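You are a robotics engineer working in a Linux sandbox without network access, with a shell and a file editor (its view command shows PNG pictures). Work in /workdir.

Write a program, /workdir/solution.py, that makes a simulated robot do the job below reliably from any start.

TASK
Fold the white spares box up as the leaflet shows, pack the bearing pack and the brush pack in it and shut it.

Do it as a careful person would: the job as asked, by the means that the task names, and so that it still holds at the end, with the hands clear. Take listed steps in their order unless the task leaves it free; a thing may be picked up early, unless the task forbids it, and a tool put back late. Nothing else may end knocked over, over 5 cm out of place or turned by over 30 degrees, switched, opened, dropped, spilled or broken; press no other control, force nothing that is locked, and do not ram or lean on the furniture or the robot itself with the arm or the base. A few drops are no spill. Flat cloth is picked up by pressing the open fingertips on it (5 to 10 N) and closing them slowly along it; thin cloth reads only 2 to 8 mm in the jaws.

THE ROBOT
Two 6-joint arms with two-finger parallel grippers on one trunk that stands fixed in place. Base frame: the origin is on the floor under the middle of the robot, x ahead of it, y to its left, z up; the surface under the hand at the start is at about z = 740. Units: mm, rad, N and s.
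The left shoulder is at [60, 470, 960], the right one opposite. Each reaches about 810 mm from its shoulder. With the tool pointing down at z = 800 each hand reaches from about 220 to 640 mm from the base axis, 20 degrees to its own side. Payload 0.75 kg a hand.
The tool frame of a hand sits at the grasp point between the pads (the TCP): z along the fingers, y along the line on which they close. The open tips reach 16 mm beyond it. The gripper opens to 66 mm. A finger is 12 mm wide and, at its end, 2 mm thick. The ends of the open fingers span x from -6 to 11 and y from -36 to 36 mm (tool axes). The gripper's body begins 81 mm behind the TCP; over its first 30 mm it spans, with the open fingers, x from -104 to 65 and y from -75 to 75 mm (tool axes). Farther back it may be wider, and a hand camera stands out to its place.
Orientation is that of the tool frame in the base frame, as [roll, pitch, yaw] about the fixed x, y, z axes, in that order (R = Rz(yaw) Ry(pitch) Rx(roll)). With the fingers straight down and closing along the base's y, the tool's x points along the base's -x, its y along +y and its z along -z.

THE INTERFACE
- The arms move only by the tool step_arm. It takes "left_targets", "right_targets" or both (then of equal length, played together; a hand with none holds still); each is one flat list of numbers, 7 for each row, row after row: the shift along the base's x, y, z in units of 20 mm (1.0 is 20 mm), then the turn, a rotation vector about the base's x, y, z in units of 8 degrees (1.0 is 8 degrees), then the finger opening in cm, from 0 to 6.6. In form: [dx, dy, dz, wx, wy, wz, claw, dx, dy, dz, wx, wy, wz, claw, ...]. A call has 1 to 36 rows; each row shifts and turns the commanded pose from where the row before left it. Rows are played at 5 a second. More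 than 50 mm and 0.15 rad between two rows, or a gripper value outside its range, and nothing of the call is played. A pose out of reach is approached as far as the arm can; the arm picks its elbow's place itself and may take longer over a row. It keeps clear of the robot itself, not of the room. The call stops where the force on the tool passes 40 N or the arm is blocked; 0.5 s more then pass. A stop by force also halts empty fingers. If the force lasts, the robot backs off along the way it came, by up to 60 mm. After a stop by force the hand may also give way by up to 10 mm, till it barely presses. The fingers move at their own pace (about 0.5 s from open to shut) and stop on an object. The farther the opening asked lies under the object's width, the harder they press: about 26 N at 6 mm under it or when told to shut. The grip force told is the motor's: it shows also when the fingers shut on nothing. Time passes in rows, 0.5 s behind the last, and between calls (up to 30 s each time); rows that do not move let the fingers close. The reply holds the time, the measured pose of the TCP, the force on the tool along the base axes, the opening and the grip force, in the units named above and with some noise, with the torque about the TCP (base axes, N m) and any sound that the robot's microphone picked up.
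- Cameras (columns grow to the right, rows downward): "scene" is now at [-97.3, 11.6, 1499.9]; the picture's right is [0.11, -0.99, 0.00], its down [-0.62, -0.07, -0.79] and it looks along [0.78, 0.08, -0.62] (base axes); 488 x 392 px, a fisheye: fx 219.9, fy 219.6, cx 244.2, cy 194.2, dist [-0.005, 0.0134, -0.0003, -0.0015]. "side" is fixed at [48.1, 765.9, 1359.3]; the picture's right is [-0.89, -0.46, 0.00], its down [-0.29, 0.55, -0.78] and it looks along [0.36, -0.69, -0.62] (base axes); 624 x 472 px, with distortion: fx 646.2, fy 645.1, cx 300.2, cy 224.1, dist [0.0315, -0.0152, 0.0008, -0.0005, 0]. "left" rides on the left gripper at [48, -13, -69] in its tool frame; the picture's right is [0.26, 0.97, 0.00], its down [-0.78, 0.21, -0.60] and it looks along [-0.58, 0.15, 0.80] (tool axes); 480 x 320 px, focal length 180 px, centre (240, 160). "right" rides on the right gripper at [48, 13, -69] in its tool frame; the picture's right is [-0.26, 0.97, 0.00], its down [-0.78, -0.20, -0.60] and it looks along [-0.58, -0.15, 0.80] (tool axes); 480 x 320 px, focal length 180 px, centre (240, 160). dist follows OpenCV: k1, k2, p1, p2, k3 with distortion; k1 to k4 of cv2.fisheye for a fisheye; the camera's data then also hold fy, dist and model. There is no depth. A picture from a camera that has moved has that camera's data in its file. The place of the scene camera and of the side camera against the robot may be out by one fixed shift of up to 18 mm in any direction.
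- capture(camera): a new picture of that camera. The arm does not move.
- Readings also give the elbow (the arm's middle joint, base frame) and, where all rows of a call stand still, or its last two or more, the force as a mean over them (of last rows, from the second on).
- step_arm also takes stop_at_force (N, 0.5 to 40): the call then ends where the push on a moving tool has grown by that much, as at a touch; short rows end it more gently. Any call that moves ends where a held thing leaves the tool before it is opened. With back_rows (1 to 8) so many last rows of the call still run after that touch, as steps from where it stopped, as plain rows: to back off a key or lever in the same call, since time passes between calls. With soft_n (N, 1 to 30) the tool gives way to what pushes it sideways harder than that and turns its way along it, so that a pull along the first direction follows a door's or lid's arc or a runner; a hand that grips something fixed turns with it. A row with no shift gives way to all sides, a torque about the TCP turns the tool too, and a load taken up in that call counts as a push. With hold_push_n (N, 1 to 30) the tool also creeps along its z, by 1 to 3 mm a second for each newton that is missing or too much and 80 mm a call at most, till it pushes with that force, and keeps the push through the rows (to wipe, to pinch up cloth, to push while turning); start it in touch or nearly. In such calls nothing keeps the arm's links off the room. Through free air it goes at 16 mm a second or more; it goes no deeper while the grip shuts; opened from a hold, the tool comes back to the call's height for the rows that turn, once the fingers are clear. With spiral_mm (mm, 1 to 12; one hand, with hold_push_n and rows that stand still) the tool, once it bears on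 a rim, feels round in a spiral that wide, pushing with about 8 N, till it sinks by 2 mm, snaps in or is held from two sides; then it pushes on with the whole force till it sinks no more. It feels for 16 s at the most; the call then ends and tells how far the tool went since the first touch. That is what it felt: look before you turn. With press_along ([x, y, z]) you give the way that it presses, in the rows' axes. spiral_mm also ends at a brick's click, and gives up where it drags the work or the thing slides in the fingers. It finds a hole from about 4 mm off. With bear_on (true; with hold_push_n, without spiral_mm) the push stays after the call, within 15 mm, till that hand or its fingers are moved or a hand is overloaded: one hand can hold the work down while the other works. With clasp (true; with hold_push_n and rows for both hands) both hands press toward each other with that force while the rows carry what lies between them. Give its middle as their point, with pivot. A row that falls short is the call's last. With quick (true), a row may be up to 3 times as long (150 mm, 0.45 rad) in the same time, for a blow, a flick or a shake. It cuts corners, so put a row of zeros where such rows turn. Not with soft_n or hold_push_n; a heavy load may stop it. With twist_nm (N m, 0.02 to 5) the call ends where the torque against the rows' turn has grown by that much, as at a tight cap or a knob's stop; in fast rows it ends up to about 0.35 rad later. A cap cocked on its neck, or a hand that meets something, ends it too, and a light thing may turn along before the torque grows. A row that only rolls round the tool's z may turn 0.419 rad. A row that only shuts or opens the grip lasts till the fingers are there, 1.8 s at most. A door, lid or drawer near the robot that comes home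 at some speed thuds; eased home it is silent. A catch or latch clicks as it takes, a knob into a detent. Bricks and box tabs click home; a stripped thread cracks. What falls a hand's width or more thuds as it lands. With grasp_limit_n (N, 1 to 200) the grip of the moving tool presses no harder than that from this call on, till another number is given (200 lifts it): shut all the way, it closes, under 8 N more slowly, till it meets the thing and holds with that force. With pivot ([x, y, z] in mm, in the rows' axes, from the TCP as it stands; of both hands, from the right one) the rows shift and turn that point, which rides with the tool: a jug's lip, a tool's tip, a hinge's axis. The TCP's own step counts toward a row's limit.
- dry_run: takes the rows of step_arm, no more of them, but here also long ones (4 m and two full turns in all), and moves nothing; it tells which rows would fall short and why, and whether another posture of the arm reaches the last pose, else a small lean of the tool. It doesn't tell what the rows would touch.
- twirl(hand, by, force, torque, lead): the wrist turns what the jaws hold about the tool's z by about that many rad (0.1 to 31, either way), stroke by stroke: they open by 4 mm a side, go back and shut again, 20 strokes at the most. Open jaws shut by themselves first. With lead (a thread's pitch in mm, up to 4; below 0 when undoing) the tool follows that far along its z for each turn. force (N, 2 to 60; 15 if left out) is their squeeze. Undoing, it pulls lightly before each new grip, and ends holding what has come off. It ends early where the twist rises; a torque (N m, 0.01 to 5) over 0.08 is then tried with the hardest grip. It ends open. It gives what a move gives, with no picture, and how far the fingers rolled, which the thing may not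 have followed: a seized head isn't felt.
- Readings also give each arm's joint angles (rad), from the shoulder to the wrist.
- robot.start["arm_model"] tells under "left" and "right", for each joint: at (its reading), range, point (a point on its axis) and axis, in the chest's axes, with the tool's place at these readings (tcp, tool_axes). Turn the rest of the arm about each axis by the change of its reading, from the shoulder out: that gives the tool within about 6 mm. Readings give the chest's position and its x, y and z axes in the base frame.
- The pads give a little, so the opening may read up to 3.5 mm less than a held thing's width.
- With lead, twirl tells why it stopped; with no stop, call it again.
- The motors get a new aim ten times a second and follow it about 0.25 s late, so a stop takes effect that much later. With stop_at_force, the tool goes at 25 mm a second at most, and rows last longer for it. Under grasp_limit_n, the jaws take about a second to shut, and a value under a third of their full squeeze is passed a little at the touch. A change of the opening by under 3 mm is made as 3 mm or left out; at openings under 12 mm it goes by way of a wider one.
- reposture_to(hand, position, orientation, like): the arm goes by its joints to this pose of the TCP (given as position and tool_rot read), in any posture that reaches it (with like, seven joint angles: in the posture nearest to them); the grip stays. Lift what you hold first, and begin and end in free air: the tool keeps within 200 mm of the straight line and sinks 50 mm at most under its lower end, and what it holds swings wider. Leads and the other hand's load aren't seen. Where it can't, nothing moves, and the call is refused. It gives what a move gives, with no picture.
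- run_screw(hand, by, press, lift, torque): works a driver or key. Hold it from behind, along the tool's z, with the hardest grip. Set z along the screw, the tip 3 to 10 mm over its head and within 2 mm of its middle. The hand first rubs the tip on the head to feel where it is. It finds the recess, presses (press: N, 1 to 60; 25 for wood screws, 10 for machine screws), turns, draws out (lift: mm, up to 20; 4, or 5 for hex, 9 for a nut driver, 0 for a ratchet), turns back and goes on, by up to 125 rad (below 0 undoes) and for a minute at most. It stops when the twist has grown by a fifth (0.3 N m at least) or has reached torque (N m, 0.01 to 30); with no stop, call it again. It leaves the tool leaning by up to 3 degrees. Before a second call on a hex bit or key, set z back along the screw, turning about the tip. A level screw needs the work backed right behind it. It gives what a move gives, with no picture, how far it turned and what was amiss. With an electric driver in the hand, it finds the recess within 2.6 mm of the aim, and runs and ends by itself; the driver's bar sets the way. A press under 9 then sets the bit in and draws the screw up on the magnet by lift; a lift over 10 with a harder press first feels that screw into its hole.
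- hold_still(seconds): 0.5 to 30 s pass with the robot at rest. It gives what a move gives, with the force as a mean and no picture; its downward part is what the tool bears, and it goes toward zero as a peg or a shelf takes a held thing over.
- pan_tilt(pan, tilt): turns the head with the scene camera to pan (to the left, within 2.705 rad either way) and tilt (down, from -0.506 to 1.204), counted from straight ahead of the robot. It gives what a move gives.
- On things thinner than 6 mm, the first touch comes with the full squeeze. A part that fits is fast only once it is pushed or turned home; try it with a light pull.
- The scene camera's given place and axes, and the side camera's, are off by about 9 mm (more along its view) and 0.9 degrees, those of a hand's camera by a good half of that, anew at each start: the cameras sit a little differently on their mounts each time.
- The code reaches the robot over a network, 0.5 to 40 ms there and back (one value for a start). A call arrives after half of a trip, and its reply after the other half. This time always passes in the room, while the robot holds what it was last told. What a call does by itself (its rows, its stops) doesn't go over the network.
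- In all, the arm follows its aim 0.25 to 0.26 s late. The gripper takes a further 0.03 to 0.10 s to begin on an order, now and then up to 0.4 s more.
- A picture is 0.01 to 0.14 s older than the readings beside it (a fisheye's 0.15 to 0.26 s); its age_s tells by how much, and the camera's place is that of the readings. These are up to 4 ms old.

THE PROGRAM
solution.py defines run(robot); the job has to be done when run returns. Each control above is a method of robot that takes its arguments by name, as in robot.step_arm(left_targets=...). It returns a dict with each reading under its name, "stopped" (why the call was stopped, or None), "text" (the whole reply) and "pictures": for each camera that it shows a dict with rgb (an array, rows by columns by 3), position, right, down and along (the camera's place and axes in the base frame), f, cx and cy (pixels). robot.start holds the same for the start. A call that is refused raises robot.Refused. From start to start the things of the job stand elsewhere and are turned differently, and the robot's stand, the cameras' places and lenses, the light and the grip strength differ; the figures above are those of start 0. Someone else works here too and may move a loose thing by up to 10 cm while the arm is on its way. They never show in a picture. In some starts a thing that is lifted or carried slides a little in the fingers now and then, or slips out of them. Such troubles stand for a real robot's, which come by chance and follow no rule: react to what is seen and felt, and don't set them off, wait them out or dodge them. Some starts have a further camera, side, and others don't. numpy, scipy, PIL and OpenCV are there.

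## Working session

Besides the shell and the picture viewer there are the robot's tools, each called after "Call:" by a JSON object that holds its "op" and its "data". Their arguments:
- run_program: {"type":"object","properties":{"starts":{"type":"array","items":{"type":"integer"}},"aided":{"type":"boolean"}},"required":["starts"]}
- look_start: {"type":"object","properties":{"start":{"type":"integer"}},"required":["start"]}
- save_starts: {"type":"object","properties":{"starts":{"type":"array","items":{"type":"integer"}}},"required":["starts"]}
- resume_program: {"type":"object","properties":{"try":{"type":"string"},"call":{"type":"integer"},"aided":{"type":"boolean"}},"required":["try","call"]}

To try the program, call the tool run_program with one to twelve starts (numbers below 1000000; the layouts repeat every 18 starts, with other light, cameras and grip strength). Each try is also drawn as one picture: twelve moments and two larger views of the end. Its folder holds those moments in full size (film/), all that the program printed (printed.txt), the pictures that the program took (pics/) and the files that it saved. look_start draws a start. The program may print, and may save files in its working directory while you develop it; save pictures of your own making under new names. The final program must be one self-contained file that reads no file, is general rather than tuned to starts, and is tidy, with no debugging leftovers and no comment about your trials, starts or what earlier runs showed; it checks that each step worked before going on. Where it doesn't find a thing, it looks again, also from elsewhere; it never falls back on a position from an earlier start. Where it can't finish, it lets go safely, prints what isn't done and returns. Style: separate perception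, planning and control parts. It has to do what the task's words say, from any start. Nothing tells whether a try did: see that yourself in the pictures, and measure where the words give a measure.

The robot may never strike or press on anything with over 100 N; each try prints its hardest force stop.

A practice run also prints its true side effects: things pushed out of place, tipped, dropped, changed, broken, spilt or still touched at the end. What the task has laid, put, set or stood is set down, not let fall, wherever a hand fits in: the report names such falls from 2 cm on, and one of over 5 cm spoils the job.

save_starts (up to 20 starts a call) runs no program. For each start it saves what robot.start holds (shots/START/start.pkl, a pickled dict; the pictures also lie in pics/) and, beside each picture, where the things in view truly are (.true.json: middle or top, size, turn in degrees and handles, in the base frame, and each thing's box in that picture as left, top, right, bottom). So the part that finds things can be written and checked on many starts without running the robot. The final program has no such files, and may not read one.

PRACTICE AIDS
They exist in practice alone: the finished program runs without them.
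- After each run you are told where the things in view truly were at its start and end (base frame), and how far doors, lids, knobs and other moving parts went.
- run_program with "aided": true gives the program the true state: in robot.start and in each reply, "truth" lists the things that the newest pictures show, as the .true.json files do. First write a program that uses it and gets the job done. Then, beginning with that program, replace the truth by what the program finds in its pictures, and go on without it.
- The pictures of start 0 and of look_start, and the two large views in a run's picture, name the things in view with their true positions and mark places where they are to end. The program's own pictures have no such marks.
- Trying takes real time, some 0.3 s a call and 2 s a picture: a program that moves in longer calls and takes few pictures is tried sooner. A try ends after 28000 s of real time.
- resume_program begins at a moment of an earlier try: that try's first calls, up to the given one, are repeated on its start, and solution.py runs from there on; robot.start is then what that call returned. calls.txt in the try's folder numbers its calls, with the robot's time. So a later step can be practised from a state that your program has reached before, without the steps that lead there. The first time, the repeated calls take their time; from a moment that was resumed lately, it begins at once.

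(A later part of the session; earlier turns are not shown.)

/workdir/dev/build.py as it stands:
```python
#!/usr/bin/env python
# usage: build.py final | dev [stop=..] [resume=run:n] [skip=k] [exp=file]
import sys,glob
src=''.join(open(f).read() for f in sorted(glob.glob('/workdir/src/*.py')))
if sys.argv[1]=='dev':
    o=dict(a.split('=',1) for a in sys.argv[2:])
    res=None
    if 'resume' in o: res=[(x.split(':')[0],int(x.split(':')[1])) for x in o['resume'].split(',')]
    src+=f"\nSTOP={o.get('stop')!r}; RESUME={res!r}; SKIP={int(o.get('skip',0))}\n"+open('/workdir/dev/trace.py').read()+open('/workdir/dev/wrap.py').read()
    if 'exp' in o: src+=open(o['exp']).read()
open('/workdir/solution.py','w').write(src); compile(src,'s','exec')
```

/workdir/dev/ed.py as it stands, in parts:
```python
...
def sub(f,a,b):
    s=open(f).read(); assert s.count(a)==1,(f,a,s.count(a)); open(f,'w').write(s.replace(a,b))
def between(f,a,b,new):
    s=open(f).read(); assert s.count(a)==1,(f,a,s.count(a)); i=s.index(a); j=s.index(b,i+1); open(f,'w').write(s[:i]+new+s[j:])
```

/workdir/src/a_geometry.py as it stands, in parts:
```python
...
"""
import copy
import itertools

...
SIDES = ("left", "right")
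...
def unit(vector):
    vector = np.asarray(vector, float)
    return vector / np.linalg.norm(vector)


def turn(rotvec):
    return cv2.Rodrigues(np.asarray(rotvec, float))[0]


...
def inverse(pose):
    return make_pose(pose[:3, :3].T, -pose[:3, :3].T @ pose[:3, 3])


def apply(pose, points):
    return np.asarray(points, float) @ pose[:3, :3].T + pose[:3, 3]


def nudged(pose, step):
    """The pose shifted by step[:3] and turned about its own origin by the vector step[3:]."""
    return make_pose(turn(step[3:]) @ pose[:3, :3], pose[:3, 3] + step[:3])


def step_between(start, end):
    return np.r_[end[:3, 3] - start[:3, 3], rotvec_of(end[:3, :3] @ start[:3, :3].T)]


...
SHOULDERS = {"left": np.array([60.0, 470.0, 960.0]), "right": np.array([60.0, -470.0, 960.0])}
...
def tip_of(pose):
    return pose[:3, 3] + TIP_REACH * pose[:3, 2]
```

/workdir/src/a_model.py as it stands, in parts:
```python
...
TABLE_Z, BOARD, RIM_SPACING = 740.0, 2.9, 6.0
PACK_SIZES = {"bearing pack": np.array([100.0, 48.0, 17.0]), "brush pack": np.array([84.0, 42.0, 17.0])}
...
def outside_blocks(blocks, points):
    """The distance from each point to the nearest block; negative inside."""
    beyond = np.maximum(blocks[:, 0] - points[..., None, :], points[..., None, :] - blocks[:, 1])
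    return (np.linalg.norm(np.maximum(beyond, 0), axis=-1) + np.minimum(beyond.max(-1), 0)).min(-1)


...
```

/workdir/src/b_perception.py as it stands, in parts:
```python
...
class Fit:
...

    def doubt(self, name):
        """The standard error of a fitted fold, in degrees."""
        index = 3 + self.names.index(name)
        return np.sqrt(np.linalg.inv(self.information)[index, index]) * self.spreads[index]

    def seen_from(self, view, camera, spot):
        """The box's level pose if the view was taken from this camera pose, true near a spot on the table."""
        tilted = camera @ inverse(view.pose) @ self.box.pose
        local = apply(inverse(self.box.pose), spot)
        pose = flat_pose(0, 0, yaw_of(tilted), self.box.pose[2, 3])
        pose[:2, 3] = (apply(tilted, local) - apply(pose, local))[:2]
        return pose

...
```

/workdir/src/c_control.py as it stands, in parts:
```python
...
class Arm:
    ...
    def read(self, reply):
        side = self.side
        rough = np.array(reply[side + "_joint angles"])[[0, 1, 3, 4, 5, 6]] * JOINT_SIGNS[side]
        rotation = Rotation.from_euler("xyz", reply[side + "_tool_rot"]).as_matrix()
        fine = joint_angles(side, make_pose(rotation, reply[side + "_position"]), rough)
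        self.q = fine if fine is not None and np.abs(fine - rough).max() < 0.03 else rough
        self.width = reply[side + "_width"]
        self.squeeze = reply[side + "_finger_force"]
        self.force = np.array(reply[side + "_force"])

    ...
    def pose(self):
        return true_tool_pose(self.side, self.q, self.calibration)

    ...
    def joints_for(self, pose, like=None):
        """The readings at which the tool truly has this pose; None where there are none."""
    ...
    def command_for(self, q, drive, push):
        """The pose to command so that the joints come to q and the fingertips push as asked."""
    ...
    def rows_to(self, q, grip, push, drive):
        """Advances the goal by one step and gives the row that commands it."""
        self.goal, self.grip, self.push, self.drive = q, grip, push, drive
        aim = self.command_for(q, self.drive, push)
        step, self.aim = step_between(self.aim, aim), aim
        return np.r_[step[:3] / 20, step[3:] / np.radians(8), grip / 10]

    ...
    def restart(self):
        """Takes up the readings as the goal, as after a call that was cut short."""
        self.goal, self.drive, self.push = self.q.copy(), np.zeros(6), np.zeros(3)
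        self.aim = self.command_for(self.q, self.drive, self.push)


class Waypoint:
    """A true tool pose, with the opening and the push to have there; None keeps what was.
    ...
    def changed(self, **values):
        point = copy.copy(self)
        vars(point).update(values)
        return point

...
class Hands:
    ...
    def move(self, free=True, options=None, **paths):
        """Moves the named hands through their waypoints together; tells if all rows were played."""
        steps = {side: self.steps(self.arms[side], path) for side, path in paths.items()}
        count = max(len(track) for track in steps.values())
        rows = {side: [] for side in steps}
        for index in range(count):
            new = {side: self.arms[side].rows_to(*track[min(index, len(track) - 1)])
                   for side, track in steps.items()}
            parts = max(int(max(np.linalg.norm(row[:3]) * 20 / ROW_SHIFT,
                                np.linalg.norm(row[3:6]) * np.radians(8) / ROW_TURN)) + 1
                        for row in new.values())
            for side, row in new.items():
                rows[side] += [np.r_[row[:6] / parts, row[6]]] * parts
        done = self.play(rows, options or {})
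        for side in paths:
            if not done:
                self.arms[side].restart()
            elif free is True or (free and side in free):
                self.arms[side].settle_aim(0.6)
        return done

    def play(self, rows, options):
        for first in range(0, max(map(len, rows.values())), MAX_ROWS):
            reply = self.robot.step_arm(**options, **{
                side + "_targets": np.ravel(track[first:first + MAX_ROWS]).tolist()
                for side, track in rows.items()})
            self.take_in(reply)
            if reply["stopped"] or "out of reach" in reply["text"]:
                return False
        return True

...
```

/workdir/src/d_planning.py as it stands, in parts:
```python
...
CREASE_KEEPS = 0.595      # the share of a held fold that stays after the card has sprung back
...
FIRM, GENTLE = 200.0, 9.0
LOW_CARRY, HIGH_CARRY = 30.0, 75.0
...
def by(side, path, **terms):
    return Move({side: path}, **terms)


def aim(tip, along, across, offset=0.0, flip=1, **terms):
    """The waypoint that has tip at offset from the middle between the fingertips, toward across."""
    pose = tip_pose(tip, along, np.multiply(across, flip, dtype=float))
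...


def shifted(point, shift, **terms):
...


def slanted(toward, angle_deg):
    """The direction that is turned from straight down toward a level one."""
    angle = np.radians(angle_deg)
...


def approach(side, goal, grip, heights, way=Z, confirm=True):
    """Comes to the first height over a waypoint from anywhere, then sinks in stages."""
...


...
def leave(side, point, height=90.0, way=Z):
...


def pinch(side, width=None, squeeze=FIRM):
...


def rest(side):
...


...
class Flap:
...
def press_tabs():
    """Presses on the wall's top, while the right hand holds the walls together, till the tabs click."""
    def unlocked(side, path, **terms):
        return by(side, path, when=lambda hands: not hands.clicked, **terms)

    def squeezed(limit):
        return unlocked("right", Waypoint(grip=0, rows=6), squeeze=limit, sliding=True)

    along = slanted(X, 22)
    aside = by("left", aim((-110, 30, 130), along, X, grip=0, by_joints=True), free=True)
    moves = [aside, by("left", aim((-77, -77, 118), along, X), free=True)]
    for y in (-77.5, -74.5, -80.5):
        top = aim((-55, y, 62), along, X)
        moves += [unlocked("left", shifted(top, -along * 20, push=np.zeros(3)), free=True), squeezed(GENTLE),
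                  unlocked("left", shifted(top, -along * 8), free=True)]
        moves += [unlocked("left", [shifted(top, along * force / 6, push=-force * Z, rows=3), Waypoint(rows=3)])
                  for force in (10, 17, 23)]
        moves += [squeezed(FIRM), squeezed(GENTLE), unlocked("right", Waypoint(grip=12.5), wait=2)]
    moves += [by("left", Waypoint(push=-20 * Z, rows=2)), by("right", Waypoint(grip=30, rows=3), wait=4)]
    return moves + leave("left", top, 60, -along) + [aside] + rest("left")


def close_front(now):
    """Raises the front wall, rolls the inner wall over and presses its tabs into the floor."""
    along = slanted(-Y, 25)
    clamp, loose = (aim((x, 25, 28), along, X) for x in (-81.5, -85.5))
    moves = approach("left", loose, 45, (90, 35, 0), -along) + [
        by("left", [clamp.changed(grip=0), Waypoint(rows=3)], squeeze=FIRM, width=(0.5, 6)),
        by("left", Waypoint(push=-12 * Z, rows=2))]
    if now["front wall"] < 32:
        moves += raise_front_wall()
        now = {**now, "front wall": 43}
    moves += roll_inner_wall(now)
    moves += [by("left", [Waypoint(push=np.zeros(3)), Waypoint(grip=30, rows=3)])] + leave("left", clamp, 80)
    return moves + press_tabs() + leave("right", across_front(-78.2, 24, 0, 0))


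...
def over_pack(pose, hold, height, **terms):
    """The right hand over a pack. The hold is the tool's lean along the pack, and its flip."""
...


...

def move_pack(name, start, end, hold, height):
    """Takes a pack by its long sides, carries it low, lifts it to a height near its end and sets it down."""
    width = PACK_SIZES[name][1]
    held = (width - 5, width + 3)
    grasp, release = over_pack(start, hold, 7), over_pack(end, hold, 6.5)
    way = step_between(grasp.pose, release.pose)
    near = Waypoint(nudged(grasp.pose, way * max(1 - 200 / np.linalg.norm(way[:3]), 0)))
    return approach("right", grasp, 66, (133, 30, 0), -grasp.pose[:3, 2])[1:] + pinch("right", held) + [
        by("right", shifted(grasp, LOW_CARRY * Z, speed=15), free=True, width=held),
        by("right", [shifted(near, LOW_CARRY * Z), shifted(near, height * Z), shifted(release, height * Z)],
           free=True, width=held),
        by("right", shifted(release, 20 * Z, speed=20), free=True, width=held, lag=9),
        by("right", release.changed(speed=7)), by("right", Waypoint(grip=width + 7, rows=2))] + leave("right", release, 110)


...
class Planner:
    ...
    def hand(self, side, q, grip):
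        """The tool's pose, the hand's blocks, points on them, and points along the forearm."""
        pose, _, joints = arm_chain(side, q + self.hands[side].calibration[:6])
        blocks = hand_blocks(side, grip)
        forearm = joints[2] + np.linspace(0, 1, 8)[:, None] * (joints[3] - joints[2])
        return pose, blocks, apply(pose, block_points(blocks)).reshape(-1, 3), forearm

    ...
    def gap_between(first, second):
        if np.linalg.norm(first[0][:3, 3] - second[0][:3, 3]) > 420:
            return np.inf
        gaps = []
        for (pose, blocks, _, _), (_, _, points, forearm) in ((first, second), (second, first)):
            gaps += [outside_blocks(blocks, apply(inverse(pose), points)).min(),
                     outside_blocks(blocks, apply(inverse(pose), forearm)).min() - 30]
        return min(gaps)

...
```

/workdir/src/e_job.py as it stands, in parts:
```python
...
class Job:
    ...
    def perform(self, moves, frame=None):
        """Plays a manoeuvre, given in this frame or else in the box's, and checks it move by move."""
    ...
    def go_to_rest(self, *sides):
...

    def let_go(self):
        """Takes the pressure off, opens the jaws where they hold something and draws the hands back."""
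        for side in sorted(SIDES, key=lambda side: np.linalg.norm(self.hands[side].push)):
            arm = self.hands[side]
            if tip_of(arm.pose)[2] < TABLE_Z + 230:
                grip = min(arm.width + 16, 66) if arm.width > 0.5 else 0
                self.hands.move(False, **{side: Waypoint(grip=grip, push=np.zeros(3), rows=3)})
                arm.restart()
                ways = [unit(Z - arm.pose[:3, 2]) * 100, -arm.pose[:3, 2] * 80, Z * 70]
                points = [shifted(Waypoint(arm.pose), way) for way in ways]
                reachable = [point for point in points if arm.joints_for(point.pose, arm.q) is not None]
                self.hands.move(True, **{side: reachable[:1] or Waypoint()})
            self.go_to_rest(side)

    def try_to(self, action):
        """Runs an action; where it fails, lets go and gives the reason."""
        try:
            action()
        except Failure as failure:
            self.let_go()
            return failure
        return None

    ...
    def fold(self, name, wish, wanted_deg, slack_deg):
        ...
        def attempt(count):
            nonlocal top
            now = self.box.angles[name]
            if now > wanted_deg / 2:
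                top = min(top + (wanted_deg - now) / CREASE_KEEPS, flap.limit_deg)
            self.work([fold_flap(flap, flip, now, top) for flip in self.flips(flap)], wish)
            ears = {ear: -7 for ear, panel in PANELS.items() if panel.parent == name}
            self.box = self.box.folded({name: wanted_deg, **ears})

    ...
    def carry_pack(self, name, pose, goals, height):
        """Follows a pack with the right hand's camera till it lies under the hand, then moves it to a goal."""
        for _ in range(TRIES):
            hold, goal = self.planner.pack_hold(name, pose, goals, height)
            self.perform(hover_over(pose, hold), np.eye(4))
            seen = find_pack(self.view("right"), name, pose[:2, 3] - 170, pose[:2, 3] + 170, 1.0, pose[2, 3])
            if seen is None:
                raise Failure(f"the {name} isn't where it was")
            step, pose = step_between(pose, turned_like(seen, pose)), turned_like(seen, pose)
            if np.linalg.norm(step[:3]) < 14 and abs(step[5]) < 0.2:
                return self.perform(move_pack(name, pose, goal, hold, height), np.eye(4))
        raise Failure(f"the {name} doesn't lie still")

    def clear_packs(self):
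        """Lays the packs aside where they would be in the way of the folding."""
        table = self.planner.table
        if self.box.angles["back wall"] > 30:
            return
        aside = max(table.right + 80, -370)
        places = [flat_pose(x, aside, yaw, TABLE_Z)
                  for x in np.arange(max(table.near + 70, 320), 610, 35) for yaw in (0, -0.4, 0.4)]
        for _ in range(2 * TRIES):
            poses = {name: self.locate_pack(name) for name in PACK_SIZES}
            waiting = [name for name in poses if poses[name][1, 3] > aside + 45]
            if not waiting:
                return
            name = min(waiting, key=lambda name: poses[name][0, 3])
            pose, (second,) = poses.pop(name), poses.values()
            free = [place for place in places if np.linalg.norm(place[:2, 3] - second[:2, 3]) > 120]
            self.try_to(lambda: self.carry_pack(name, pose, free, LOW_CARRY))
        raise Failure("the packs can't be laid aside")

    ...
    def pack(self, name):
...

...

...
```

```bash
cd /workdir && cat > tmp/e3.py <<'E'
import sys; sys.path.insert(0,'/workdir/dev')
from ed import *
# control: a stop slackens both arms
sub(C,'''        self.goal, self.drive, self.push = self.q.copy(), np.zeros(6), np.zeros(3)
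        self.aim = self.command_for(self.q, self.drive, self.push)
''','''        self.goal, self.push = self.q.copy(), np.zeros(3)
        self.slacken()

    def slacken(self):
        """Notes that the robot has dropped the command; the next row takes the goal and the push up again."""
        self.drive, self.slack = np.zeros(6), True
        self.aim = self.command_for(self.q, self.drive, np.zeros(3))
''')
sub(C,'''        self.goal, self.grip, self.push, self.drive = q, grip, push, drive
''','''        self.goal, self.grip, self.push, self.drive, self.slack = q, grip, push, drive, False
''')
sub(C,'''        steps = {side: self.steps(self.arms[side], path) for side, path in paths.items()}
''','''        holding = {side: Waypoint(rows=2) for side, arm in self.arms.items() if arm.slack and arm.push.any()}
        steps = {side: self.steps(self.arms[side], path) for side, path in {**holding, **paths}.items()}
''')
sub(C,'''            if reply["stopped"] or "out of reach" in reply["text"]:
''','''            if reply["stopped"]:
                for arm in self.arms.values():
                    arm.slacken()
            if reply["stopped"] or "out of reach" in reply["text"]:
''')
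sub(C,'''        self.squeeze = reply[side + "_finger_force"]
''','')
# planner: forearm clearance
sub(D,"outside_blocks(blocks, apply(inverse(pose), forearm)).min() - 30]","outside_blocks(blocks, apply(inverse(pose), forearm)).min() - 58]")
sub(D,"np.linspace(0, 1, 8)[:, None]","np.linspace(0, 1, 12)[:, None]")
between(D,'''    along = slanted(X, 22)
''','''def close_front''','''    along, across = slanted(X, 27), turn(-Z * 0.14) @ X
    aside = by("left", aim((-110, 30, 130), along, across, grip=0, by_joints=True), free=True)
    beside = by("left", aim((-68, -45, 88), along, across), free=True)
    moves = [aside, beside]
    for y in (-77.5, -74.5, -80.5):
        top = aim((-55, y, 62), along, across)
        moves += [unlocked("left", shifted(top, -along * 18, push=np.zeros(3)), free=True), squeezed(GENTLE),
                  unlocked("left", shifted(top, -along * 8), free=True)]
        moves += [unlocked("left", [shifted(top, along * force / 6, push=-force * Z, rows=3), Waypoint(rows=3)])
                  for force in (10, 17, 23)]
        moves += [squeezed(FIRM), squeezed(GENTLE), unlocked("right", Waypoint(grip=12.5), wait=2)]
    moves += [by("left", Waypoint(push=-20 * Z, rows=2)), by("right", Waypoint(grip=30, rows=3), wait=4)]
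    return moves + leave("left", aim((-55, -75, 62), along, across), 16, -along) + [beside, aside] + rest("left")


''')
# packs
between(D,'def move_pack','''

# ----''','''def holding(name):
    """The range of openings at which the jaws hold a pack."""
    return PACK_SIZES[name][1] - 5, PACK_SIZES[name][1] + 3


def set_pack(name, way, end, hold, height):
    """Carries a pack along a way, then to a height over its end, and sets it down there."""
    release = over_pack(end, hold, 6.5)
    return [by("right", way + [shifted(release, height * Z)], free=True, width=holding(name)),
            by("right", shifted(release, 20 * Z, speed=20), free=True, width=holding(name), lag=9),
            by("right", release.changed(speed=7)),
            by("right", Waypoint(grip=PACK_SIZES[name][1] + 7, rows=2))] + leave("right", release, 110)


def move_pack(name, start, end, hold, height):
    """Takes a pack by its long sides, carries it low, lifts it to a height near its end and sets it down."""
    grasp = over_pack(start, hold, 7)
    step = step_between(grasp.pose, over_pack(end, hold, 7).pose)
    near = Waypoint(nudged(grasp.pose, step * max(1 - 200 / np.linalg.norm(step[:3]), 0)))
    return (approach("right", grasp, 66, (133, 30, 0), -grasp.pose[:3, 2])[1:] + pinch("right", holding(name))
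            + [by("right", shifted(grasp, LOW_CARRY * Z, speed=15), free=True, width=holding(name))]
            + set_pack(name, [shifted(near, LOW_CARRY * Z), shifted(near, height * Z)], end, hold, height))
''')
between(J,'    def let_go(self):','    def try_to','''    def draw_back(self, side):
        """Opens the jaws where they hold something, and takes the hand to its rest by the first way that is free."""
        arm = self.hands[side]
        if tip_of(arm.pose)[2] < TABLE_Z + 230:
            self.hands.move(False, **{side: Waypoint(grip=min(arm.width + 16, 66) if arm.width > 0.5 else 0, rows=3)})
            arm.restart()
            along, home = arm.pose[:3, 2], unit((SHOULDERS[side] - arm.pose[:3, 3]) * [1, 1, 0])
            for way in (unit(Z - along) * 100, -along * 80, Z * 70, Z * 40 + home * 60):
                point = shifted(Waypoint(arm.pose), way)
                if arm.joints_for(point.pose, arm.q) is not None and self.hands.move(**{side: point}):
                    break
        self.go_to_rest(side)

    def let_go(self):
        """Takes the pressure off and draws the hands back, the upper one first."""
        self.hands.move(False, **{side: Waypoint(push=np.zeros(3), rows=2) for side in SIDES})
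        for side in 2 * sorted(SIDES, key=lambda side: -tip_of(self.hands[side].pose)[2]):
            with contextlib.suppress(Failure):
                self.draw_back(side)

''')
sub(G,"import copy\n","import contextlib\nimport copy\n")
sub(J,'''                return self.perform(move_pack(name, pose, goal, hold, height), np.eye(4))
''','''                try:
                    return self.perform(move_pack(name, pose, goal, hold, height), np.eye(4))
                except Failure:
                    self.put_back(name, pose, hold, height)
                    raise
''')
sub(J,'''    def clear_packs(self):''','''    def put_back(self, name, pose, hold, height):
        """Sets a pack that is still in the jaws down where it came from."""
        arm, (least, most) = self.hands["right"], holding(name)
        if arm.grip < least < arm.width < most:
            up = shifted(Waypoint(arm.pose), max(TABLE_Z + height + 7 - tip_of(arm.pose)[2], 0) * Z)
            self.perform(set_pack(name, [up], pose, hold, height), np.eye(4))

    def clear_packs(self):''')
sub(J,"top = min(top + (wanted_deg - now) / CREASE_KEEPS, flap.limit_deg)","top = min(top + (wanted_deg - now - 3) / CREASE_KEEPS, flap.limit_deg)")
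between(P,'    def doubt(self','    def seen_from','')
E
cat dev/ed.py; python tmp/e3.py && python dev/build.py dev && cat dev/reh.sh && time bash dev/reh.sh
```

```text
P,C,D,J,M,G='/workdir/src/b_perception.py','/workdir/src/c_control.py','/workdir/src/d_planning.py','/workdir/src/e_job.py','/workdir/src/a_model.py','/workdir/src/a_geometry.py'
def sub(f,a,b):
    s=open(f).read(); assert s.count(a)==1,(f,a,s.count(a)); open(f,'w').write(s.replace(a,b))
def between(f,a,b,new):
    s=open(f).read(); assert s.count(a)==1,(f,a,s.count(a)); i=s.index(a); j=s.index(b,i+1); open(f,'w').write(s[:i]+new+s[j:])
#!/bin/bash
cd /workdir; for i in "0 1 2" "3 4 5" "6 7 8" "9 10 11" "12 13 14" "15 16 17"; do OMP_NUM_THREADS=1 python dev/rehearse.py $i > "tmp/reh_${i%% *}.txt" 2>&1 & done; wait; for i in 0 3 6 9 12 15; do cat tmp/reh_$i.txt; done | grep -v '^ *$' | sed -E 's/,740.0//g; s/\.0//g' | cut -c1-330
0 (426,119,-10.1) near 244 right -500 far 612 sim 980s cpu 8s be(0, 1)(320,-370,0) br(0, 1)(460,-370,0) [I^>385,-45,0] [RB>400,30,0] [F>385,10,0] [K>392,-130,0] [B>385,-30,0] be(0, 1)(385,-46,742.9,0) br(8, 1)(385,9,742.9,0)
1 (449,91,4.5) near 336 right -504 far 704 sim 1029s cpu 9s be(0, 1)(406,-370,0) br(24, 1)(546,-370,-22.9) [L^>475,115,4] [R^>400,85,0] [I^>400,-60,0] [RB>400,30,0] [F>445,-5,-20] [K>407,-130,0] [LW^>422,-55,-10] [LW>407,-130,0] [B>400,-30,0] be(0, 1)(400,-46,742.9,-0) br(8, 1)(400,9,742.9,-0)
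2 (396,147,33.1) near 240 right -548 far 596 sim 1010s cpu 9s be(0, 1)(320,-370,0) br(0, 1)(460,-370,0) [L^>415,85,33] [L>430,10,33] [I^>385,-45,0] [RB>400,30,0] [F>385,10,0] [K>392,-130,0] [B>385,-30,0] be(0, 1)(385,-46,742.9,0) br(8, 1)(385,9,742.9,0)
3 (428,100,-7.8) near 288 right -548 far 644 sim 1002s cpu 8s be(0, 1)(358,-370,0) br(8, 1)(498,-370,0) [R^>400,85,0] [I^>385,-45,0] [RB>400,30,0] [F>385,25,-10] [K>392,-130,0] [LW^>422,-115,0] [B>385,-30,0] be(0, 1)(385,-46,742.9,-0) br(8, 1)(385,9,742.9,-0)
4 (362,61,32.3) near 240 right -552 far 588 sim 1012s cpu 9s be(0, 1)(320,-370,0) br(0, 1)(460,-370,0) [L^>415,85,32] [L>430,10,32] [I^>385,-45,0] [RB>400,30,0] [F>385,10,0] [K>392,-130,0] [B>385,-30,0] be(0, 1)(385,-46,742.9,-0) br(8, 1)(385,9,742.9,-0)
5 (464,157,9.4) near 240 right -496 far 592 sim 991s cpu 9s be(0, 1)(320,-370,0) br(16, 1)(460,-370,0) [L>415,85,9] [I^>385,-45,0] [RB>400,30,0] [F>385,10,0] [K>392,-130,0] [B>385,-30,0] be(0, 1)(385,-46,742.9,-0) br(8, 1)(385,9,742.9,-0)
6 (321,182,12.2) near 240 right -500 far 548 sim 1003s cpu 8s be(0, -1)(320,-370,0) br(0, 1)(460,-370,0) [L^>415,85,12] [I^>385,-45,0] [RB>400,30,0] [F>385,10,0] [K>392,-130,0] [B>385,-30,0] be(0, 1)(385,-46,742.9,-0) br(8, 1)(385,9,742.9,-0)
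7 (476,82,12.3) near 240 right -552 far 596 sim 983s cpu 8s be(0, 1)(320,-370,0) br(0, 1)(460,-370,0) [R^>400,85,0] [I^>385,-45,0] [RB>400,30,0] [F>385,10,0] [K>392,-130,0] [B>385,-30,0] be(0, 1)(385,-46,742.9,0) br(8, 1)(385,9,742.9,0)
8 (402,132,-1.3) near 240 right -544 far 604 sim 978s cpu 8s be(0, 1)(320,-370,0) br(0, 1)(460,-370,0) [I^>385,-45,0] [RB>400,30,0] [F>385,10,0] [K>392,-130,0] [B>385,-30,0] be(0, 1)(385,-46,742.9,-0) br(8, 1)(385,9,742.9,-0)
9 (375,45,-5.5) near 228 right -548 far 620 sim 989s cpu 8s be(0, 1)(320,-370,0) br(0, 1)(460,-370,0) [L^>400,85,-6] [I^>385,-45,0] [RB>400,30,0] [F>385,10,0] [K>392,-130,0] [B>385,-30,0] be(0, 1)(385,-46,742.9,0) br(8, 1)(385,9,742.9,0)
10 (417,134,-23) near 240 right -552 far 656 sim 1007s cpu 8s be(0, 1)(320,-370,0) br(0, 1)(460,-370,0) [L>445,175,-23] [R^>400,85,0] [I^>385,-45,0] [RB>400,30,0] [F>385,10,0] [K>392,-130,0] [B>385,-30,0] be(0, 1)(385,-46,742.9,-0) br(8, 1)(385,9,742.9,-0)
11 (442,63,-8.4) near 228 right -552 far 616 sim 990s cpu 8s be(0, -1)(320,-370,0) br(0, 1)(460,-370,0) [R^>400,85,0] [I^>385,-45,0] [RB>400,30,0] [F>385,10,0] [K>392,-130,0] [B>385,-30,0] be(0, 1)(385,-46,742.9,0) br(8, 1)(385,9,742.9,0)
12 (424,135,26.6) near 236 right -556 far 624 sim 993s cpu 9s br(0, 1)(320,-370,0) be(0, 1)(460,-370,0) [L>430,40,27] [I^>385,-45,0] [RB>400,30,0] [F>385,10,0] [K>392,-130,0] [B>385,-30,0] be(0, 1)(385,-46,742.9,-0) br(0, 1)(385,9,742.9,-0)
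13 (391,78,-28.3) near 244 right -544 far 608 sim 1010s cpu 9s be(0, 1)(320,-370,0) br(8, 1)(460,-370,0) [L>445,175,-28] [R^>400,85,0] [I^>385,-45,0] [RB>400,30,0] [F>385,10,0] [K>392,-130,0] [B>385,-30,0] be(0, 1)(385,-46,742.9,-0) br(8, 1)(385,9,742.9,-0)
14 (452,123,-3.7) near 240 right -552 far 668 sim 985s cpu 8s be(0, 1)(320,-370,0) br(0, 1)(460,-370,0) [R^>400,85,0] [I^>385,-45,0] [RB>400,30,0] [F>385,10,0] [K>392,-130,0] [B>385,-30,0] be(0, 1)(385,-46,742.9,-0) br(8, 1)(385,9,742.9,-0)
15 (443,40,-16.2) near 244 right -548 far 632 sim 1018s cpu 9s be(0, 1)(320,-370,0) br(0, 1)(460,-370,0) [L^>400,85,-16] [L>445,160,-16] [R^>400,85,0] [I^>385,-45,0] [RB>400,30,0] [F>385,10,0] [K>392,-130,0] [B>385,-30,0] be(0, 1)(385,-46,742.9,-0) br(8, 1)(385,9,742.9,-0)
16 (426,77,8.4) near 240 right -560 far 576 sim 972s cpu 8s be(0, 1)(320,-370,0) br(0, 1)(460,-370,0) [I^>385,-45,0] [RB>400,30,0] [F>385,10,0] [K>392,-130,0] [B>385,-30,0] be(0, 1)(385,-46,742.9,-0) br(8, 1)(385,9,742.9,-0)
17 (420,94,-3.5) near 292 right -552 far 652 sim 995s cpu 8s be(0, 1)(362,-370,0) br(8, 1)(502,-370,0) [I^>385,-45,0] [RB>400,30,0] [F>400,10,-10] [K>392,-130,0] [LW^>422,-115,0] [B>385,-30,0] be(0, 1)(385,-46,742.9,0) br(8, 1)(385,9,742.9,0)
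real	1m20.751s
user	2m38.635s
sys	0m0.711s
```

Call:
{"op": "run_program", "data": {"starts": [18,25,26,27,29,34,37,39,53,49], "aided": true}}

```text
start 18: the program ran to its end; ended at 1220 s after 604 calls; force stops 0; side effects: none; picture: runs/050_start18/film.png
truly, at the start (base frame, mm): white spares box middle [426.0, 119.0, 741.0], turned -10.0 degrees; bearing pack middle [370.0, -135.0, 748.0], turned -9.0 degrees; white spares box inside top [427.0, 121.0, 743.0], turned -10.0 degrees; brush pack middle [488.0, -161.0, 748.0], turned -16.0 degrees; white spares box left side middle [319.0, 138.0, 741.0], turned to -0.0 degrees (shut 90.0, open 0.0); white spares box left back ear middle [338.0, 244.0, 741.0], turned to 0.0 degrees (shut 90.0, open 0.0); white spares box back wall middle [445.0, 227.0, 741.0], turned to -0.0 degrees (shut 90.0, open 0.0); white spares box inner wall middle [396.0, -49.0, 741.0], turned to -0.0 degrees (shut 90.0, open 0.0); white spares box left front ear middle [300.0, 32.0, 741.0], turned to -0.0 degrees (shut 90.0, open 0.0); white spares box left lid wing middle [367.0, 349.0, 741.0], turned to 0.0 degrees (shut 90.0, open 0.0); white spares box front wall middle [407.0, 11.0, 741.0], turned to -0.0 degrees (shut 90.0, open 0.0); white spares box lid middle [463.0, 329.0, 741.0], turned to 0.0 degrees (shut 90.0, open 0.0); white spares box right side middle [534.0, 100.0, 741.0], turned to -0.0 degrees (shut 90.0, open 0.0); white spares box right back ear middle [552.0, 206.0, 741.0], turned to 0.0 degrees (shut 90.0, open 0.0); white spares box wall top middle [402.0, -19.0, 741.0], turned to -0.0 degrees (shut 90.0, open 0.0); white spares box right lid wing middle [561.0, 315.0, 741.0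], turned to 0.0 degrees (shut 90.0, open 0.0)
truly, at the end (base frame, mm): white spares box middle [394.0, -9.0, 741.0], turned -1.0 degrees; bearing pack middle [393.0, -31.0, 751.0], turned 1.0 degrees; white spares box inside top [394.0, -7.0, 743.0], turned -1.0 degrees; brush pack middle [390.0, 29.0, 751.0], turned -1.0 degrees; white spares box wall top middle [393.0, -87.0, 797.0], turned to 83.4 degrees (shut 90.0, open 0.0); white spares box left front ear middle [341.0, -87.0, 769.0], turned to 89.6 degrees (shut 90.0, open 0.0); white spares box front wall middle [393.0, -91.0, 769.0], turned to 89.5 degrees (shut 90.0, open 0.0); white spares box inner wall middle [393.0, -83.0, 770.0], turned to 95.8 degrees (shut 90.0, open 0.0); white spares box lid flap middle [393.0, -79.0, 769.0], turned to 86.0 degrees (shut 90.0, open 0.0); white spares box left back ear middle [343.0, 70.0, 769.0], turned to 89.5 degrees (shut 90.0, open 0.0); white spares box right front ear middle [446.0, -88.0, 769.0], turned to 89.6 degrees (shut 90.0, open 0.0); white spares box back wall middle [395.0, 74.0, 769.0], turned to 87.8 degrees (shut 90.0, open 0.0); white spares box right back ear middle [447.0, 69.0, 769.0], turned to 89.5 degrees (shut 90.0, open 0.0)
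truly, parts that move: white spares box left side turns from 90 (shut) to 0 (open) degrees: -0 at the start, -0 to 143.3 on the way, 89.6 at the end; white spares box left back ear turns from 90 (shut) to 0 (open) degrees: 0 at the start, -19.1 to 149.7 on the way, 89.5 at the end; white spares box back wall turns from 90 (shut) to 0 (open) degrees: -0 at the start, -1.8 to 90.5 on the way, 87.8 at the end; white spares box inner wall turns from 90 (shut) to 0 (open) degrees: -0 at the start, -0 to 124.5 on the way, 95.8 at the end; white spares box left front ear turns from 90 (shut) to 0 (open) degrees: -0 at the start, -19.1 to 149.3 on the way, 89.6 at the end; white spares box left lid wing turns from 90 (shut) to 0 (open) degrees: 0 at the start, 0 to 157.3 on the way, 93.4 at the end; white spares box front wall turns from 90 (shut) to 0 (open) degrees: -0 at the start, -0.1 to 90.5 on the way, 89.5 at the end; white spares box lid turns from 90 (shut) to 0 (open) degrees: 0 at the start, -0.6 to 93.8 on the way, 93.8 at the end

start 25: the program ran to its end; ended at 1394 s after 668 calls; force stops 0; side effects: none; picture: runs/050_start25/film.png
truly, at the start (base frame, mm): white spares box middle [476.0, 82.0, 741.0], turned 12.0 degrees; bearing pack middle [326.0, -228.0, 748.0], turned 3.0 degrees; white spares box inside top [475.0, 83.0, 743.0], turned 12.0 degrees; brush pack middle [459.0, -205.0, 748.0], turned 6.0 degrees; white spares box left front ear middle [392.0, -46.0, 741.0], turned to -0.0 degrees (shut 90.0, open 0.0); white spares box left back ear middle [346.0, 164.0, 741.0], turned to 0.0 degrees (shut 90.0, open 0.0); white spares box left side middle [369.0, 59.0, 741.0], turned to -0.0 degrees (shut 90.0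, open 0.0); white spares box back wall middle [453.0, 189.0, 741.0], turned to -0.0 degrees (shut 90.0, open 0.0); white spares box inner wall middle [512.0, -85.0, 741.0], turned to -0.0 degrees (shut 90.0, open 0.0); white spares box left lid wing middle [334.0, 273.0, 741.0], turned to 0.0 degrees (shut 90.0, open 0.0); white spares box wall top middle [506.0, -55.0, 741.0], turned to -0.0 degrees (shut 90.0, open 0.0); white spares box front wall middle [499.0, -25.0, 741.0], turned to -0.0 degrees (shut 90.0, open 0.0); white spares box lid middle [430.0, 290.0, 741.0], turned to 0.0 degrees (shut 90.0, open 0.0); white spares box right back ear middle [559.0, 210.0, 741.0], turned to 0.0 degrees (shut 90.0, open 0.0); white spares box right side middle [582.0, 105.0, 741.0], turned to -0.0 degrees (shut 90.0, open 0.0); white spares box lid flap middle [409.0, 387.0, 741.0], turned to 0.0 degrees (shut 90.0, open 0.0)
truly, at the end (base frame, mm): white spares box middle [384.0, -31.0, 741.0], turned 0.0 degrees; bearing pack middle [385.0, -51.0, 751.0], turned 0.0 degrees; white spares box inside top [384.0, -30.0, 743.0], turned 0.0 degrees; brush pack middle [382.0, 6.0, 751.0], turned 0.0 degrees; white spares box wall top middle [384.0, -110.0, 797.0], turned to 81.8 degrees (shut 90.0, open 0.0); white spares box left front ear middle [332.0, -110.0, 769.0], turned to 89.6 degrees (shut 90.0, open 0.0); white spares box front wall middle [384.0, -113.0, 769.0], turned to 89.5 degrees (shut 90.0, open 0.0); white spares box inner wall middle [384.0, -106.0, 770.0], turned to 97.4 degrees (shut 90.0, open 0.0); white spares box lid flap middle [384.0, -102.0, 770.0], turned to 86.5 degrees (shut 90.0, open 0.0); white spares box right front ear middle [436.0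, -110.0, 769.0], turned to 89.6 degrees (shut 90.0, open 0.0); white spares box left back ear middle [333.0, 47.0, 769.0], turned to 89.7 degrees (shut 90.0, open 0.0); white spares box back wall middle [385.0, 51.0, 769.0], turned to 87.8 degrees (shut 90.0, open 0.0); white spares box left side middle [303.0, -31.0, 769.0], turned to 90.1 degrees (shut 90.0, open 0.0); white spares box left lid wing middle [309.0, -27.0, 774.0], turned to 94.8 degrees (shut 90.0, open 0.0); white spares box lid middle [384.0, -24.0, 795.0], turned to 93.3 degrees (shut 90.0, open 0.0); white spares box right back ear middle [437.0, 46.0, 769.0], turned to 90.3 degrees (shut 90.0, open 0.0)
truly, parts that move: white spares box left front ear turns from 90 (shut) to 0 (open) degrees: -0 at the start, -16.8 to 149.8 on the way, 89.6 at the end; white spares box left back ear turns from 90 (shut) to 0 (open) degrees: 0 at the start, -16.8 to 151.1 on the way, 89.7 at the end; white spares box left side turns from 90 (shut) to 0 (open) degrees: -0 at the start, -0 to 142.6 on the way, 90.1 at the end; white spares box back wall turns from 90 (shut) to 0 (open) degrees: -0 at the start, -1.6 to 90.5 on the way, 87.8 at the end; white spares box inner wall turns from 90 (shut) to 0 (open) degrees: -0 at the start, -0 to 131 on the way, 97.4 at the end; white spares box left lid wing turns from 90 (shut) to 0 (open) degrees: 0 at the start, 0 to 159.4 on the way, 94.8 at the end; white spares box wall top turns from 90 (shut) to 0 (open) degrees: -0 at the start, -0 to 83.2 on the way, 81.8 at the end; white spares box front wall turns from 90 (shut) to 0 (open) degrees: -0 at the start, -0.2 to 90.5 on the way, 89.5 at the end

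start 26: the program ran to its end; ended at 1274 s after 613 calls; force stops 0; side effects: none; picture: runs/050_start26/film.png
truly, at the start (base frame, mm): white spares box middle [402.0, 132.0, 741.0], turned -1.0 degrees; bearing pack middle [306.0, -244.0, 748.0], turned -44.0 degrees; white spares box inside top [402.0, 133.0, 743.0], turned -1.0 degrees; brush pack middle [502.0, -156.0, 748.0], turned 35.0 degrees; white spares box inner wall middle [398.0, -39.0, 741.0], turned to -0.0 degrees (shut 90.0, open 0.0); white spares box left front ear middle [290.0, 27.0, 741.0], turned to -0.0 degrees (shut 90.0, open 0.0); white spares box wall top middle [399.0, -8.0, 741.0], turned to -0.0 degrees (shut 90.0, open 0.0); white spares box left side middle [293.0, 134.0, 741.0], turned to -0.0 degrees (shut 90.0, open 0.0); white spares box front wall middle [399.0, 23.0, 741.0], turned to -0.0 degrees (shut 90.0, open 0.0); white spares box left back ear middle [296.0, 242.0, 741.0], turned to 0.0 degrees (shut 90.0, open 0.0); white spares box right front ear middle [508.0, 22.0, 741.0], turned to -0.0 degrees (shut 90.0, open 0.0); white spares box back wall middle [405.0, 241.0, 741.0], turned to -0.0 degrees (shut 90.0, open 0.0); white spares box right side middle [511.0, 129.0, 741.0], turned to -0.0 degrees (shut 90.0, open 0.0); white spares box right back ear middle [514.0, 237.0, 741.0], turned to 0.0 degrees (shut 90.0, open 0.0); white spares box left lid wing middle [309.0, 351.0, 741.0], turned to 0.0 degrees (shut 90.0, open 0.0); white spares box lid middle [407.0, 345.0, 741.0], turned to 0.0 degrees (shut 90.0, open 0.0)
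truly, at the end (base frame, mm): white spares box middle [383.0, -30.0, 741.0], turned -1.0 degrees; bearing pack middle [383.0, -48.0, 751.0], turned 0.0 degrees; white spares box inside top [383.0, -29.0, 743.0], turned -1.0 degrees; brush pack middle [382.0, 8.0, 751.0], turned -1.0 degrees; white spares box wall top middle [381.0, -109.0, 797.0], turned to 79.2 degrees (shut 90.0, open 0.0); white spares box left front ear middle [329.0, -108.0, 769.0], turned to 89.6 degrees (shut 90.0, open 0.0); white spares box front wall middle [381.0, -112.0, 769.0], turned to 89.6 degrees (shut 90.0, open 0.0); white spares box inner wall middle [381.0, -105.0, 771.0], turned to 100.0 degrees (shut 90.0, open 0.0); white spares box lid flap middle [381.0, -101.0, 767.0], turned to 85.2 degrees (shut 90.0, open 0.0); white spares box right front ear middle [433.0, -110.0, 769.0], turned to 89.6 degrees (shut 90.0, open 0.0); white spares box left back ear middle [332.0, 49.0, 769.0], turned to 89.8 degrees (shut 90.0, open 0.0); white spares box back wall middle [384.0, 52.0, 769.0], turned to 87.9 degrees (shut 90.0, open 0.0); white spares box right back ear middle [436.0, 47.0, 769.0], turned to 89.9 degrees (shut 90.0, open 0.0); white spares box left side middle [301.0, -29.0, 769.0], turned to 89.7 degrees (shut 90.0, open 0.0); white spares box lid middle [383.0, -23.0, 793.0], turned to 94.6 degrees (shut 90.0, open 0.0); white spares box left lid wing middle [307.0, -24.0, 772.0], turned to 94.3 degrees (shut 90.0, open 0.0)
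truly, parts that move: white spares box inner wall turns from 90 (shut) to 0 (open) degrees: -0 at the start, -0 to 137.2 on the way, 100 at the end; white spares box left front ear turns from 90 (shut) to 0 (open) degrees: -0 at the start, -17.7 to 149.2 on the way, 89.6 at the end; white spares box wall top turns from 90 (shut) to 0 (open) degrees: -0 at the start, -0 to 81.1 on the way, 79.2 at the end; white spares box left side turns from 90 (shut) to 0 (open) degrees: -0 at the start, -0 to 142.9 on the way, 89.7 at the end; white spares box front wall turns from 90 (shut) to 0 (open) degrees: -0 at the start, -0.2 to 90.5 on the way, 89.6 at the end; white spares box left back ear turns from 90 (shut) to 0 (open) degrees: 0 at the start, -17.7 to 151.2 on the way, 89.8 at the end; white spares box right front ear turns from 90 (shut) to 0 (open) degrees: -0 at the start, -19.9 to 149.2 on the way, 89.6 at the end; white spares box back wall turns from 90 (shut) to 0 (open) degrees: -0 at the start, -1.8 to 90.5 on the way, 87.9 at the end

start 27: the program ran to its end; ended at 1244 s after 616 calls; force stops 1, the hardest at 40 N; side effects: none; picture: runs/050_start27/film.png
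truly, at the start (base frame, mm): white spares box middle [375.0, 45.0, 741.0], turned -5.0 degrees; bearing pack middle [303.0, -211.0, 748.0], turned 33.0 degrees; white spares box inside top [375.0, 47.0, 743.0], turned -5.0 degrees; brush pack middle [505.0, -218.0, 748.0], turned 4.0 degrees; white spares box left side middle [267.0, 56.0, 741.0], turned to -0.0 degrees (shut 90.0, open 0.0); white spares box left front ear middle [256.0, -51.0, 741.0], turned to -0.0 degrees (shut 90.0, open 0.0); white spares box left back ear middle [277.0, 163.0, 741.0], turned to 0.0 degrees (shut 90.0, open 0.0); white spares box front wall middle [365.0, -63.0, 741.0], turned to -0.0 degrees (shut 90.0, open 0.0); white spares box inner wall middle [359.0, -124.0, 741.0], turned to -0.0 degrees (shut 90.0, open 0.0); white spares box back wall middle [386.0, 154.0, 741.0], turned to -0.0 degrees (shut 90.0, open 0.0); white spares box wall top middle [362.0, -94.0, 741.0], turned to -0.0 degrees (shut 90.0, open 0.0); white spares box right side middle [484.0, 35.0, 741.0], turned to -0.0 degrees (shut 90.0, open 0.0); white spares box right front ear middle [473.0, -72.0, 741.0], turned to -0.0 degrees (shut 90.0, open 0.0); white spares box left lid wing middle [298.0, 270.0, 741.0], turned to 0.0 degrees (shut 90.0, open 0.0); white spares box right back ear middle [494.0, 142.0, 741.0], turned to 0.0 degrees (shut 90.0, open 0.0); white spares box lid middle [396.0, 258.0, 741.0], turned to 0.0 degrees (shut 90.0, open 0.0)
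truly, at the end (base frame, mm): white spares box middle [389.0, -27.0, 741.0], turned 0.0 degrees; bearing pack middle [386.0, -47.0, 751.0], turned 0.0 degrees; white spares box inside top [389.0, -25.0, 743.0], turned 0.0 degrees; brush pack middle [388.0, 9.0, 751.0], turned 1.0 degrees; white spares box wall top middle [389.0, -106.0, 797.0], turned to 79.1 degrees (shut 90.0, open 0.0); white spares box left front ear middle [337.0, -106.0, 769.0], turned to 89.6 degrees (shut 90.0, open 0.0); white spares box front wall middle [389.0, -109.0, 769.0], turned to 89.6 degrees (shut 90.0, open 0.0); white spares box inner wall middle [389.0, -102.0, 771.0], turned to 100.0 degrees (shut 90.0, open 0.0); white spares box lid flap middle [389.0, -97.0, 768.0], turned to 85.7 degrees (shut 90.0, open 0.0); white spares box right front ear middle [441.0, -105.0, 769.0], turned to 89.6 degrees (shut 90.0, open 0.0); white spares box left back ear middle [336.0, 51.0, 769.0], turned to 89.7 degrees (shut 90.0, open 0.0); white spares box back wall middle [388.0, 56.0, 769.0], turned to 87.9 degrees (shut 90.0, open 0.0); white spares box left side middle [307.0, -27.0, 769.0], turned to 89.7 degrees (shut 90.0, open 0.0); white spares box right back ear middle [441.0, 51.0, 769.0], turned to 89.8 degrees (shut 90.0, open 0.0); white spares box lid middle [389.0, -20.0, 794.0], turned to 94.2 degrees (shut 90.0, open 0.0); white spares box left lid wing middle [313.0, -23.0, 772.0], turned to 94.9 degrees (shut 90.0, open 0.0)
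truly, parts that move: white spares box left side turns from 90 (shut) to 0 (open) degrees: -0 at the start, -0 to 143.3 on the way, 89.7 at the end; white spares box left front ear turns from 90 (shut) to 0 (open) degrees: -0 at the start, -19.4 to 149.6 on the way, 89.6 at the end; white spares box left back ear turns from 90 (shut) to 0 (open) degrees: 0 at the start, -19.3 to 152.1 on the way, 89.7 at the end; white spares box front wall turns from 90 (shut) to 0 (open) degrees: -0 at the start, -0.2 to 90.5 on the way, 89.6 at the end; white spares box inner wall turns from 90 (shut) to 0 (open) degrees: -0 at the start, -0 to 131.3 on the way, 100 at the end; white spares box back wall turns from 90 (shut) to 0 (open) degrees: -0 at the start, -1.7 to 90.5 on the way, 87.9 at the end; white spares box wall top turns from 90 (shut) to 0 (open) degrees: -0 at the start, -0.1 to 80.3 on the way, 79.1 at the end; white spares box right side turns from 90 (shut) to 0 (open) degrees: -0 at the start, -0 to 141.6 on the way, 89.7 at the end

start 29: the program ran to its end; ended at 1303 s after 636 calls; force stops 0; side effects: none; picture: runs/050_start29/film.png
truly, at the start (base frame, mm): white spares box middle [442.0, 63.0, 741.0], turned -8.0 degrees; bearing pack middle [268.0, -186.0, 748.0], turned 13.0 degrees; white spares box inside top [442.0, 64.0, 743.0], turned -8.0 degrees; brush pack middle [393.0, -234.0, 748.0], turned -9.0 degrees; white spares box left side middle [334.0, 78.0, 741.0], turned to -0.0 degrees (shut 90.0, open 0.0); white spares box left front ear middle [319.0, -28.0, 741.0], turned to -0.0 degrees (shut 90.0, open 0.0); white spares box inner wall middle [417.0, -106.0, 741.0], turned to -0.0 degrees (shut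 90.0, open 0.0); white spares box left back ear middle [350.0, 185.0, 741.0], turned to 0.0 degrees (shut 90.0, open 0.0); white spares box wall top middle [422.0, -76.0, 741.0], turned to -0.0 degrees (shut 90.0, open 0.0); white spares box front wall middle [426.0, -46.0, 741.0], turned to -0.0 degrees (shut 90.0, open 0.0); white spares box back wall middle [458.0, 171.0, 741.0], turned to -0.0 degrees (shut 90.0, open 0.0); white spares box right front ear middle [534.0, -60.0, 741.0], turned to -0.0 degrees (shut 90.0, open 0.0); white spares box left lid wing middle [376.0, 291.0, 741.0], turned to 0.0 degrees (shut 90.0, open 0.0); white spares box right side middle [550.0, 47.0, 741.0], turned to -0.0 degrees (shut 90.0, open 0.0); white spares box lid middle [473.0, 274.0, 741.0], turned to 0.0 degrees (shut 90.0, open 0.0); white spares box right back ear middle [566.0, 153.0, 741.0], turned to 0.0 degrees (shut 90.0, open 0.0)
truly, at the end (base frame, mm): white spares box middle [388.0, -25.0, 741.0], turned 0.0 degrees; bearing pack middle [387.0, -47.0, 751.0], turned 2.0 degrees; white spares box inside top [388.0, -24.0, 743.0], turned 0.0 degrees; brush pack middle [384.0, 11.0, 751.0], turned 1.0 degrees; white spares box wall top middle [389.0, -104.0, 797.0], turned to 82.9 degrees (shut 90.0, open 0.0); white spares box left front ear middle [336.0, -104.0, 769.0], turned to 89.6 degrees (shut 90.0, open 0.0); white spares box front wall middle [389.0, -107.0, 769.0], turned to 89.5 degrees (shut 90.0, open 0.0); white spares box inner wall middle [389.0, -100.0, 770.0], turned to 96.3 degrees (shut 90.0, open 0.0); white spares box lid flap middle [389.0, -96.0, 768.0], turned to 85.7 degrees (shut 90.0, open 0.0); white spares box right front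 ear middle [441.0, -104.0, 769.0], turned to 89.6 degrees (shut 90.0, open 0.0); white spares box left back ear middle [336.0, 53.0, 769.0], turned to 90.0 degrees (shut 90.0, open 0.0); white spares box back wall middle [388.0, 57.0, 769.0], turned to 87.9 degrees (shut 90.0, open 0.0); white spares box right back ear middle [440.0, 53.0, 769.0], turned to 89.9 degrees (shut 90.0, open 0.0); white spares box left side middle [307.0, -26.0, 769.0], turned to 89.7 degrees (shut 90.0, open 0.0); white spares box left lid wing middle [312.0, -21.0, 772.0], turned to 92.9 degrees (shut 90.0, open 0.0); white spares box lid middle [388.0, -18.0, 794.0], turned to 94.1 degrees (shut 90.0, open 0.0)
truly, parts that move: white spares box left side turns from 90 (shut) to 0 (open) degrees: -0 at the start, -0 to 144.9 on the way, 89.7 at the end; white spares box left front ear turns from 90 (shut) to 0 (open) degrees: -0 at the start, -24 to 150.1 on the way, 89.6 at the end; white spares box inner wall turns from 90 (shut) to 0 (open) degrees: -0 at the start, -0 to 130.7 on the way, 96.3 at the end; white spares box left back ear turns from 90 (shut) to 0 (open) degrees: 0 at the start, -24 to 152.4 on the way, 90 at the end; white spares box wall top turns from 90 (shut) to 0 (open) degrees: -0 at the start, -0 to 84.8 on the way, 82.9 at the end; white spares box front wall turns from 90 (shut) to 0 (open) degrees: -0 at the start, -0.1 to 90.5 on the way, 89.5 at the end; white spares box back wall turns from 90 (shut) to 0 (open) degrees: -0 at the start, -1.6 to 90.5 on the way, 87.9 at the end; white spares box right front ear turns from 90 (shut) to 0 (open) degrees: -0 at the start, -17.8 to 148.3 on the way, 89.6 at the end

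start 34: the program ran to its end; ended at 1471 s after 703 calls; force stops 0; side effects: none; picture: runs/050_start34/film.png
truly, at the start (base frame, mm): white spares box middle [426.0, 77.0, 741.0], turned 8.0 degrees; bearing pack middle [291.0, -228.0, 748.0], turned -30.0 degrees; white spares box inside top [426.0, 79.0, 743.0], turned 8.0 degrees; brush pack middle [411.0, -244.0, 748.0], turned -20.0 degrees; white spares box left side middle [318.0, 61.0, 741.0], turned to -0.0 degrees (shut 90.0, open 0.0); white spares box left back ear middle [302.0, 168.0, 741.0], turned to 0.0 degrees (shut 90.0, open 0.0); white spares box back wall middle [410.0, 185.0, 741.0], turned to -0.0 degrees (shut 90.0, open 0.0); white spares box left front ear middle [334.0, -45.0, 741.0], turned to -0.0 degrees (shut 90.0, open 0.0); white spares box front wall middle [442.0, -31.0, 741.0], turned to -0.0 degrees (shut 90.0, open 0.0); white spares box inner wall middle [451.0, -92.0, 741.0], turned to -0.0 degrees (shut 90.0, open 0.0); white spares box wall top middle [446.0, -62.0, 741.0], turned to -0.0 degrees (shut 90.0, open 0.0); white spares box right side middle [534.0, 93.0, 741.0], turned to -0.0 degrees (shut 90.0, open 0.0); white spares box left lid wing middle [297.0, 277.0, 741.0], turned to 0.0 degrees (shut 90.0, open 0.0); white spares box right back ear middle [518.0, 199.0, 741.0], turned to 0.0 degrees (shut 90.0, open 0.0); white spares box lid middle [395.0, 288.0, 741.0], turned to 0.0 degrees (shut 90.0, open 0.0); white spares box right front ear middle [549.0, -13.0, 741.0], turned to -0.0 degrees (shut 90.0, open 0.0)
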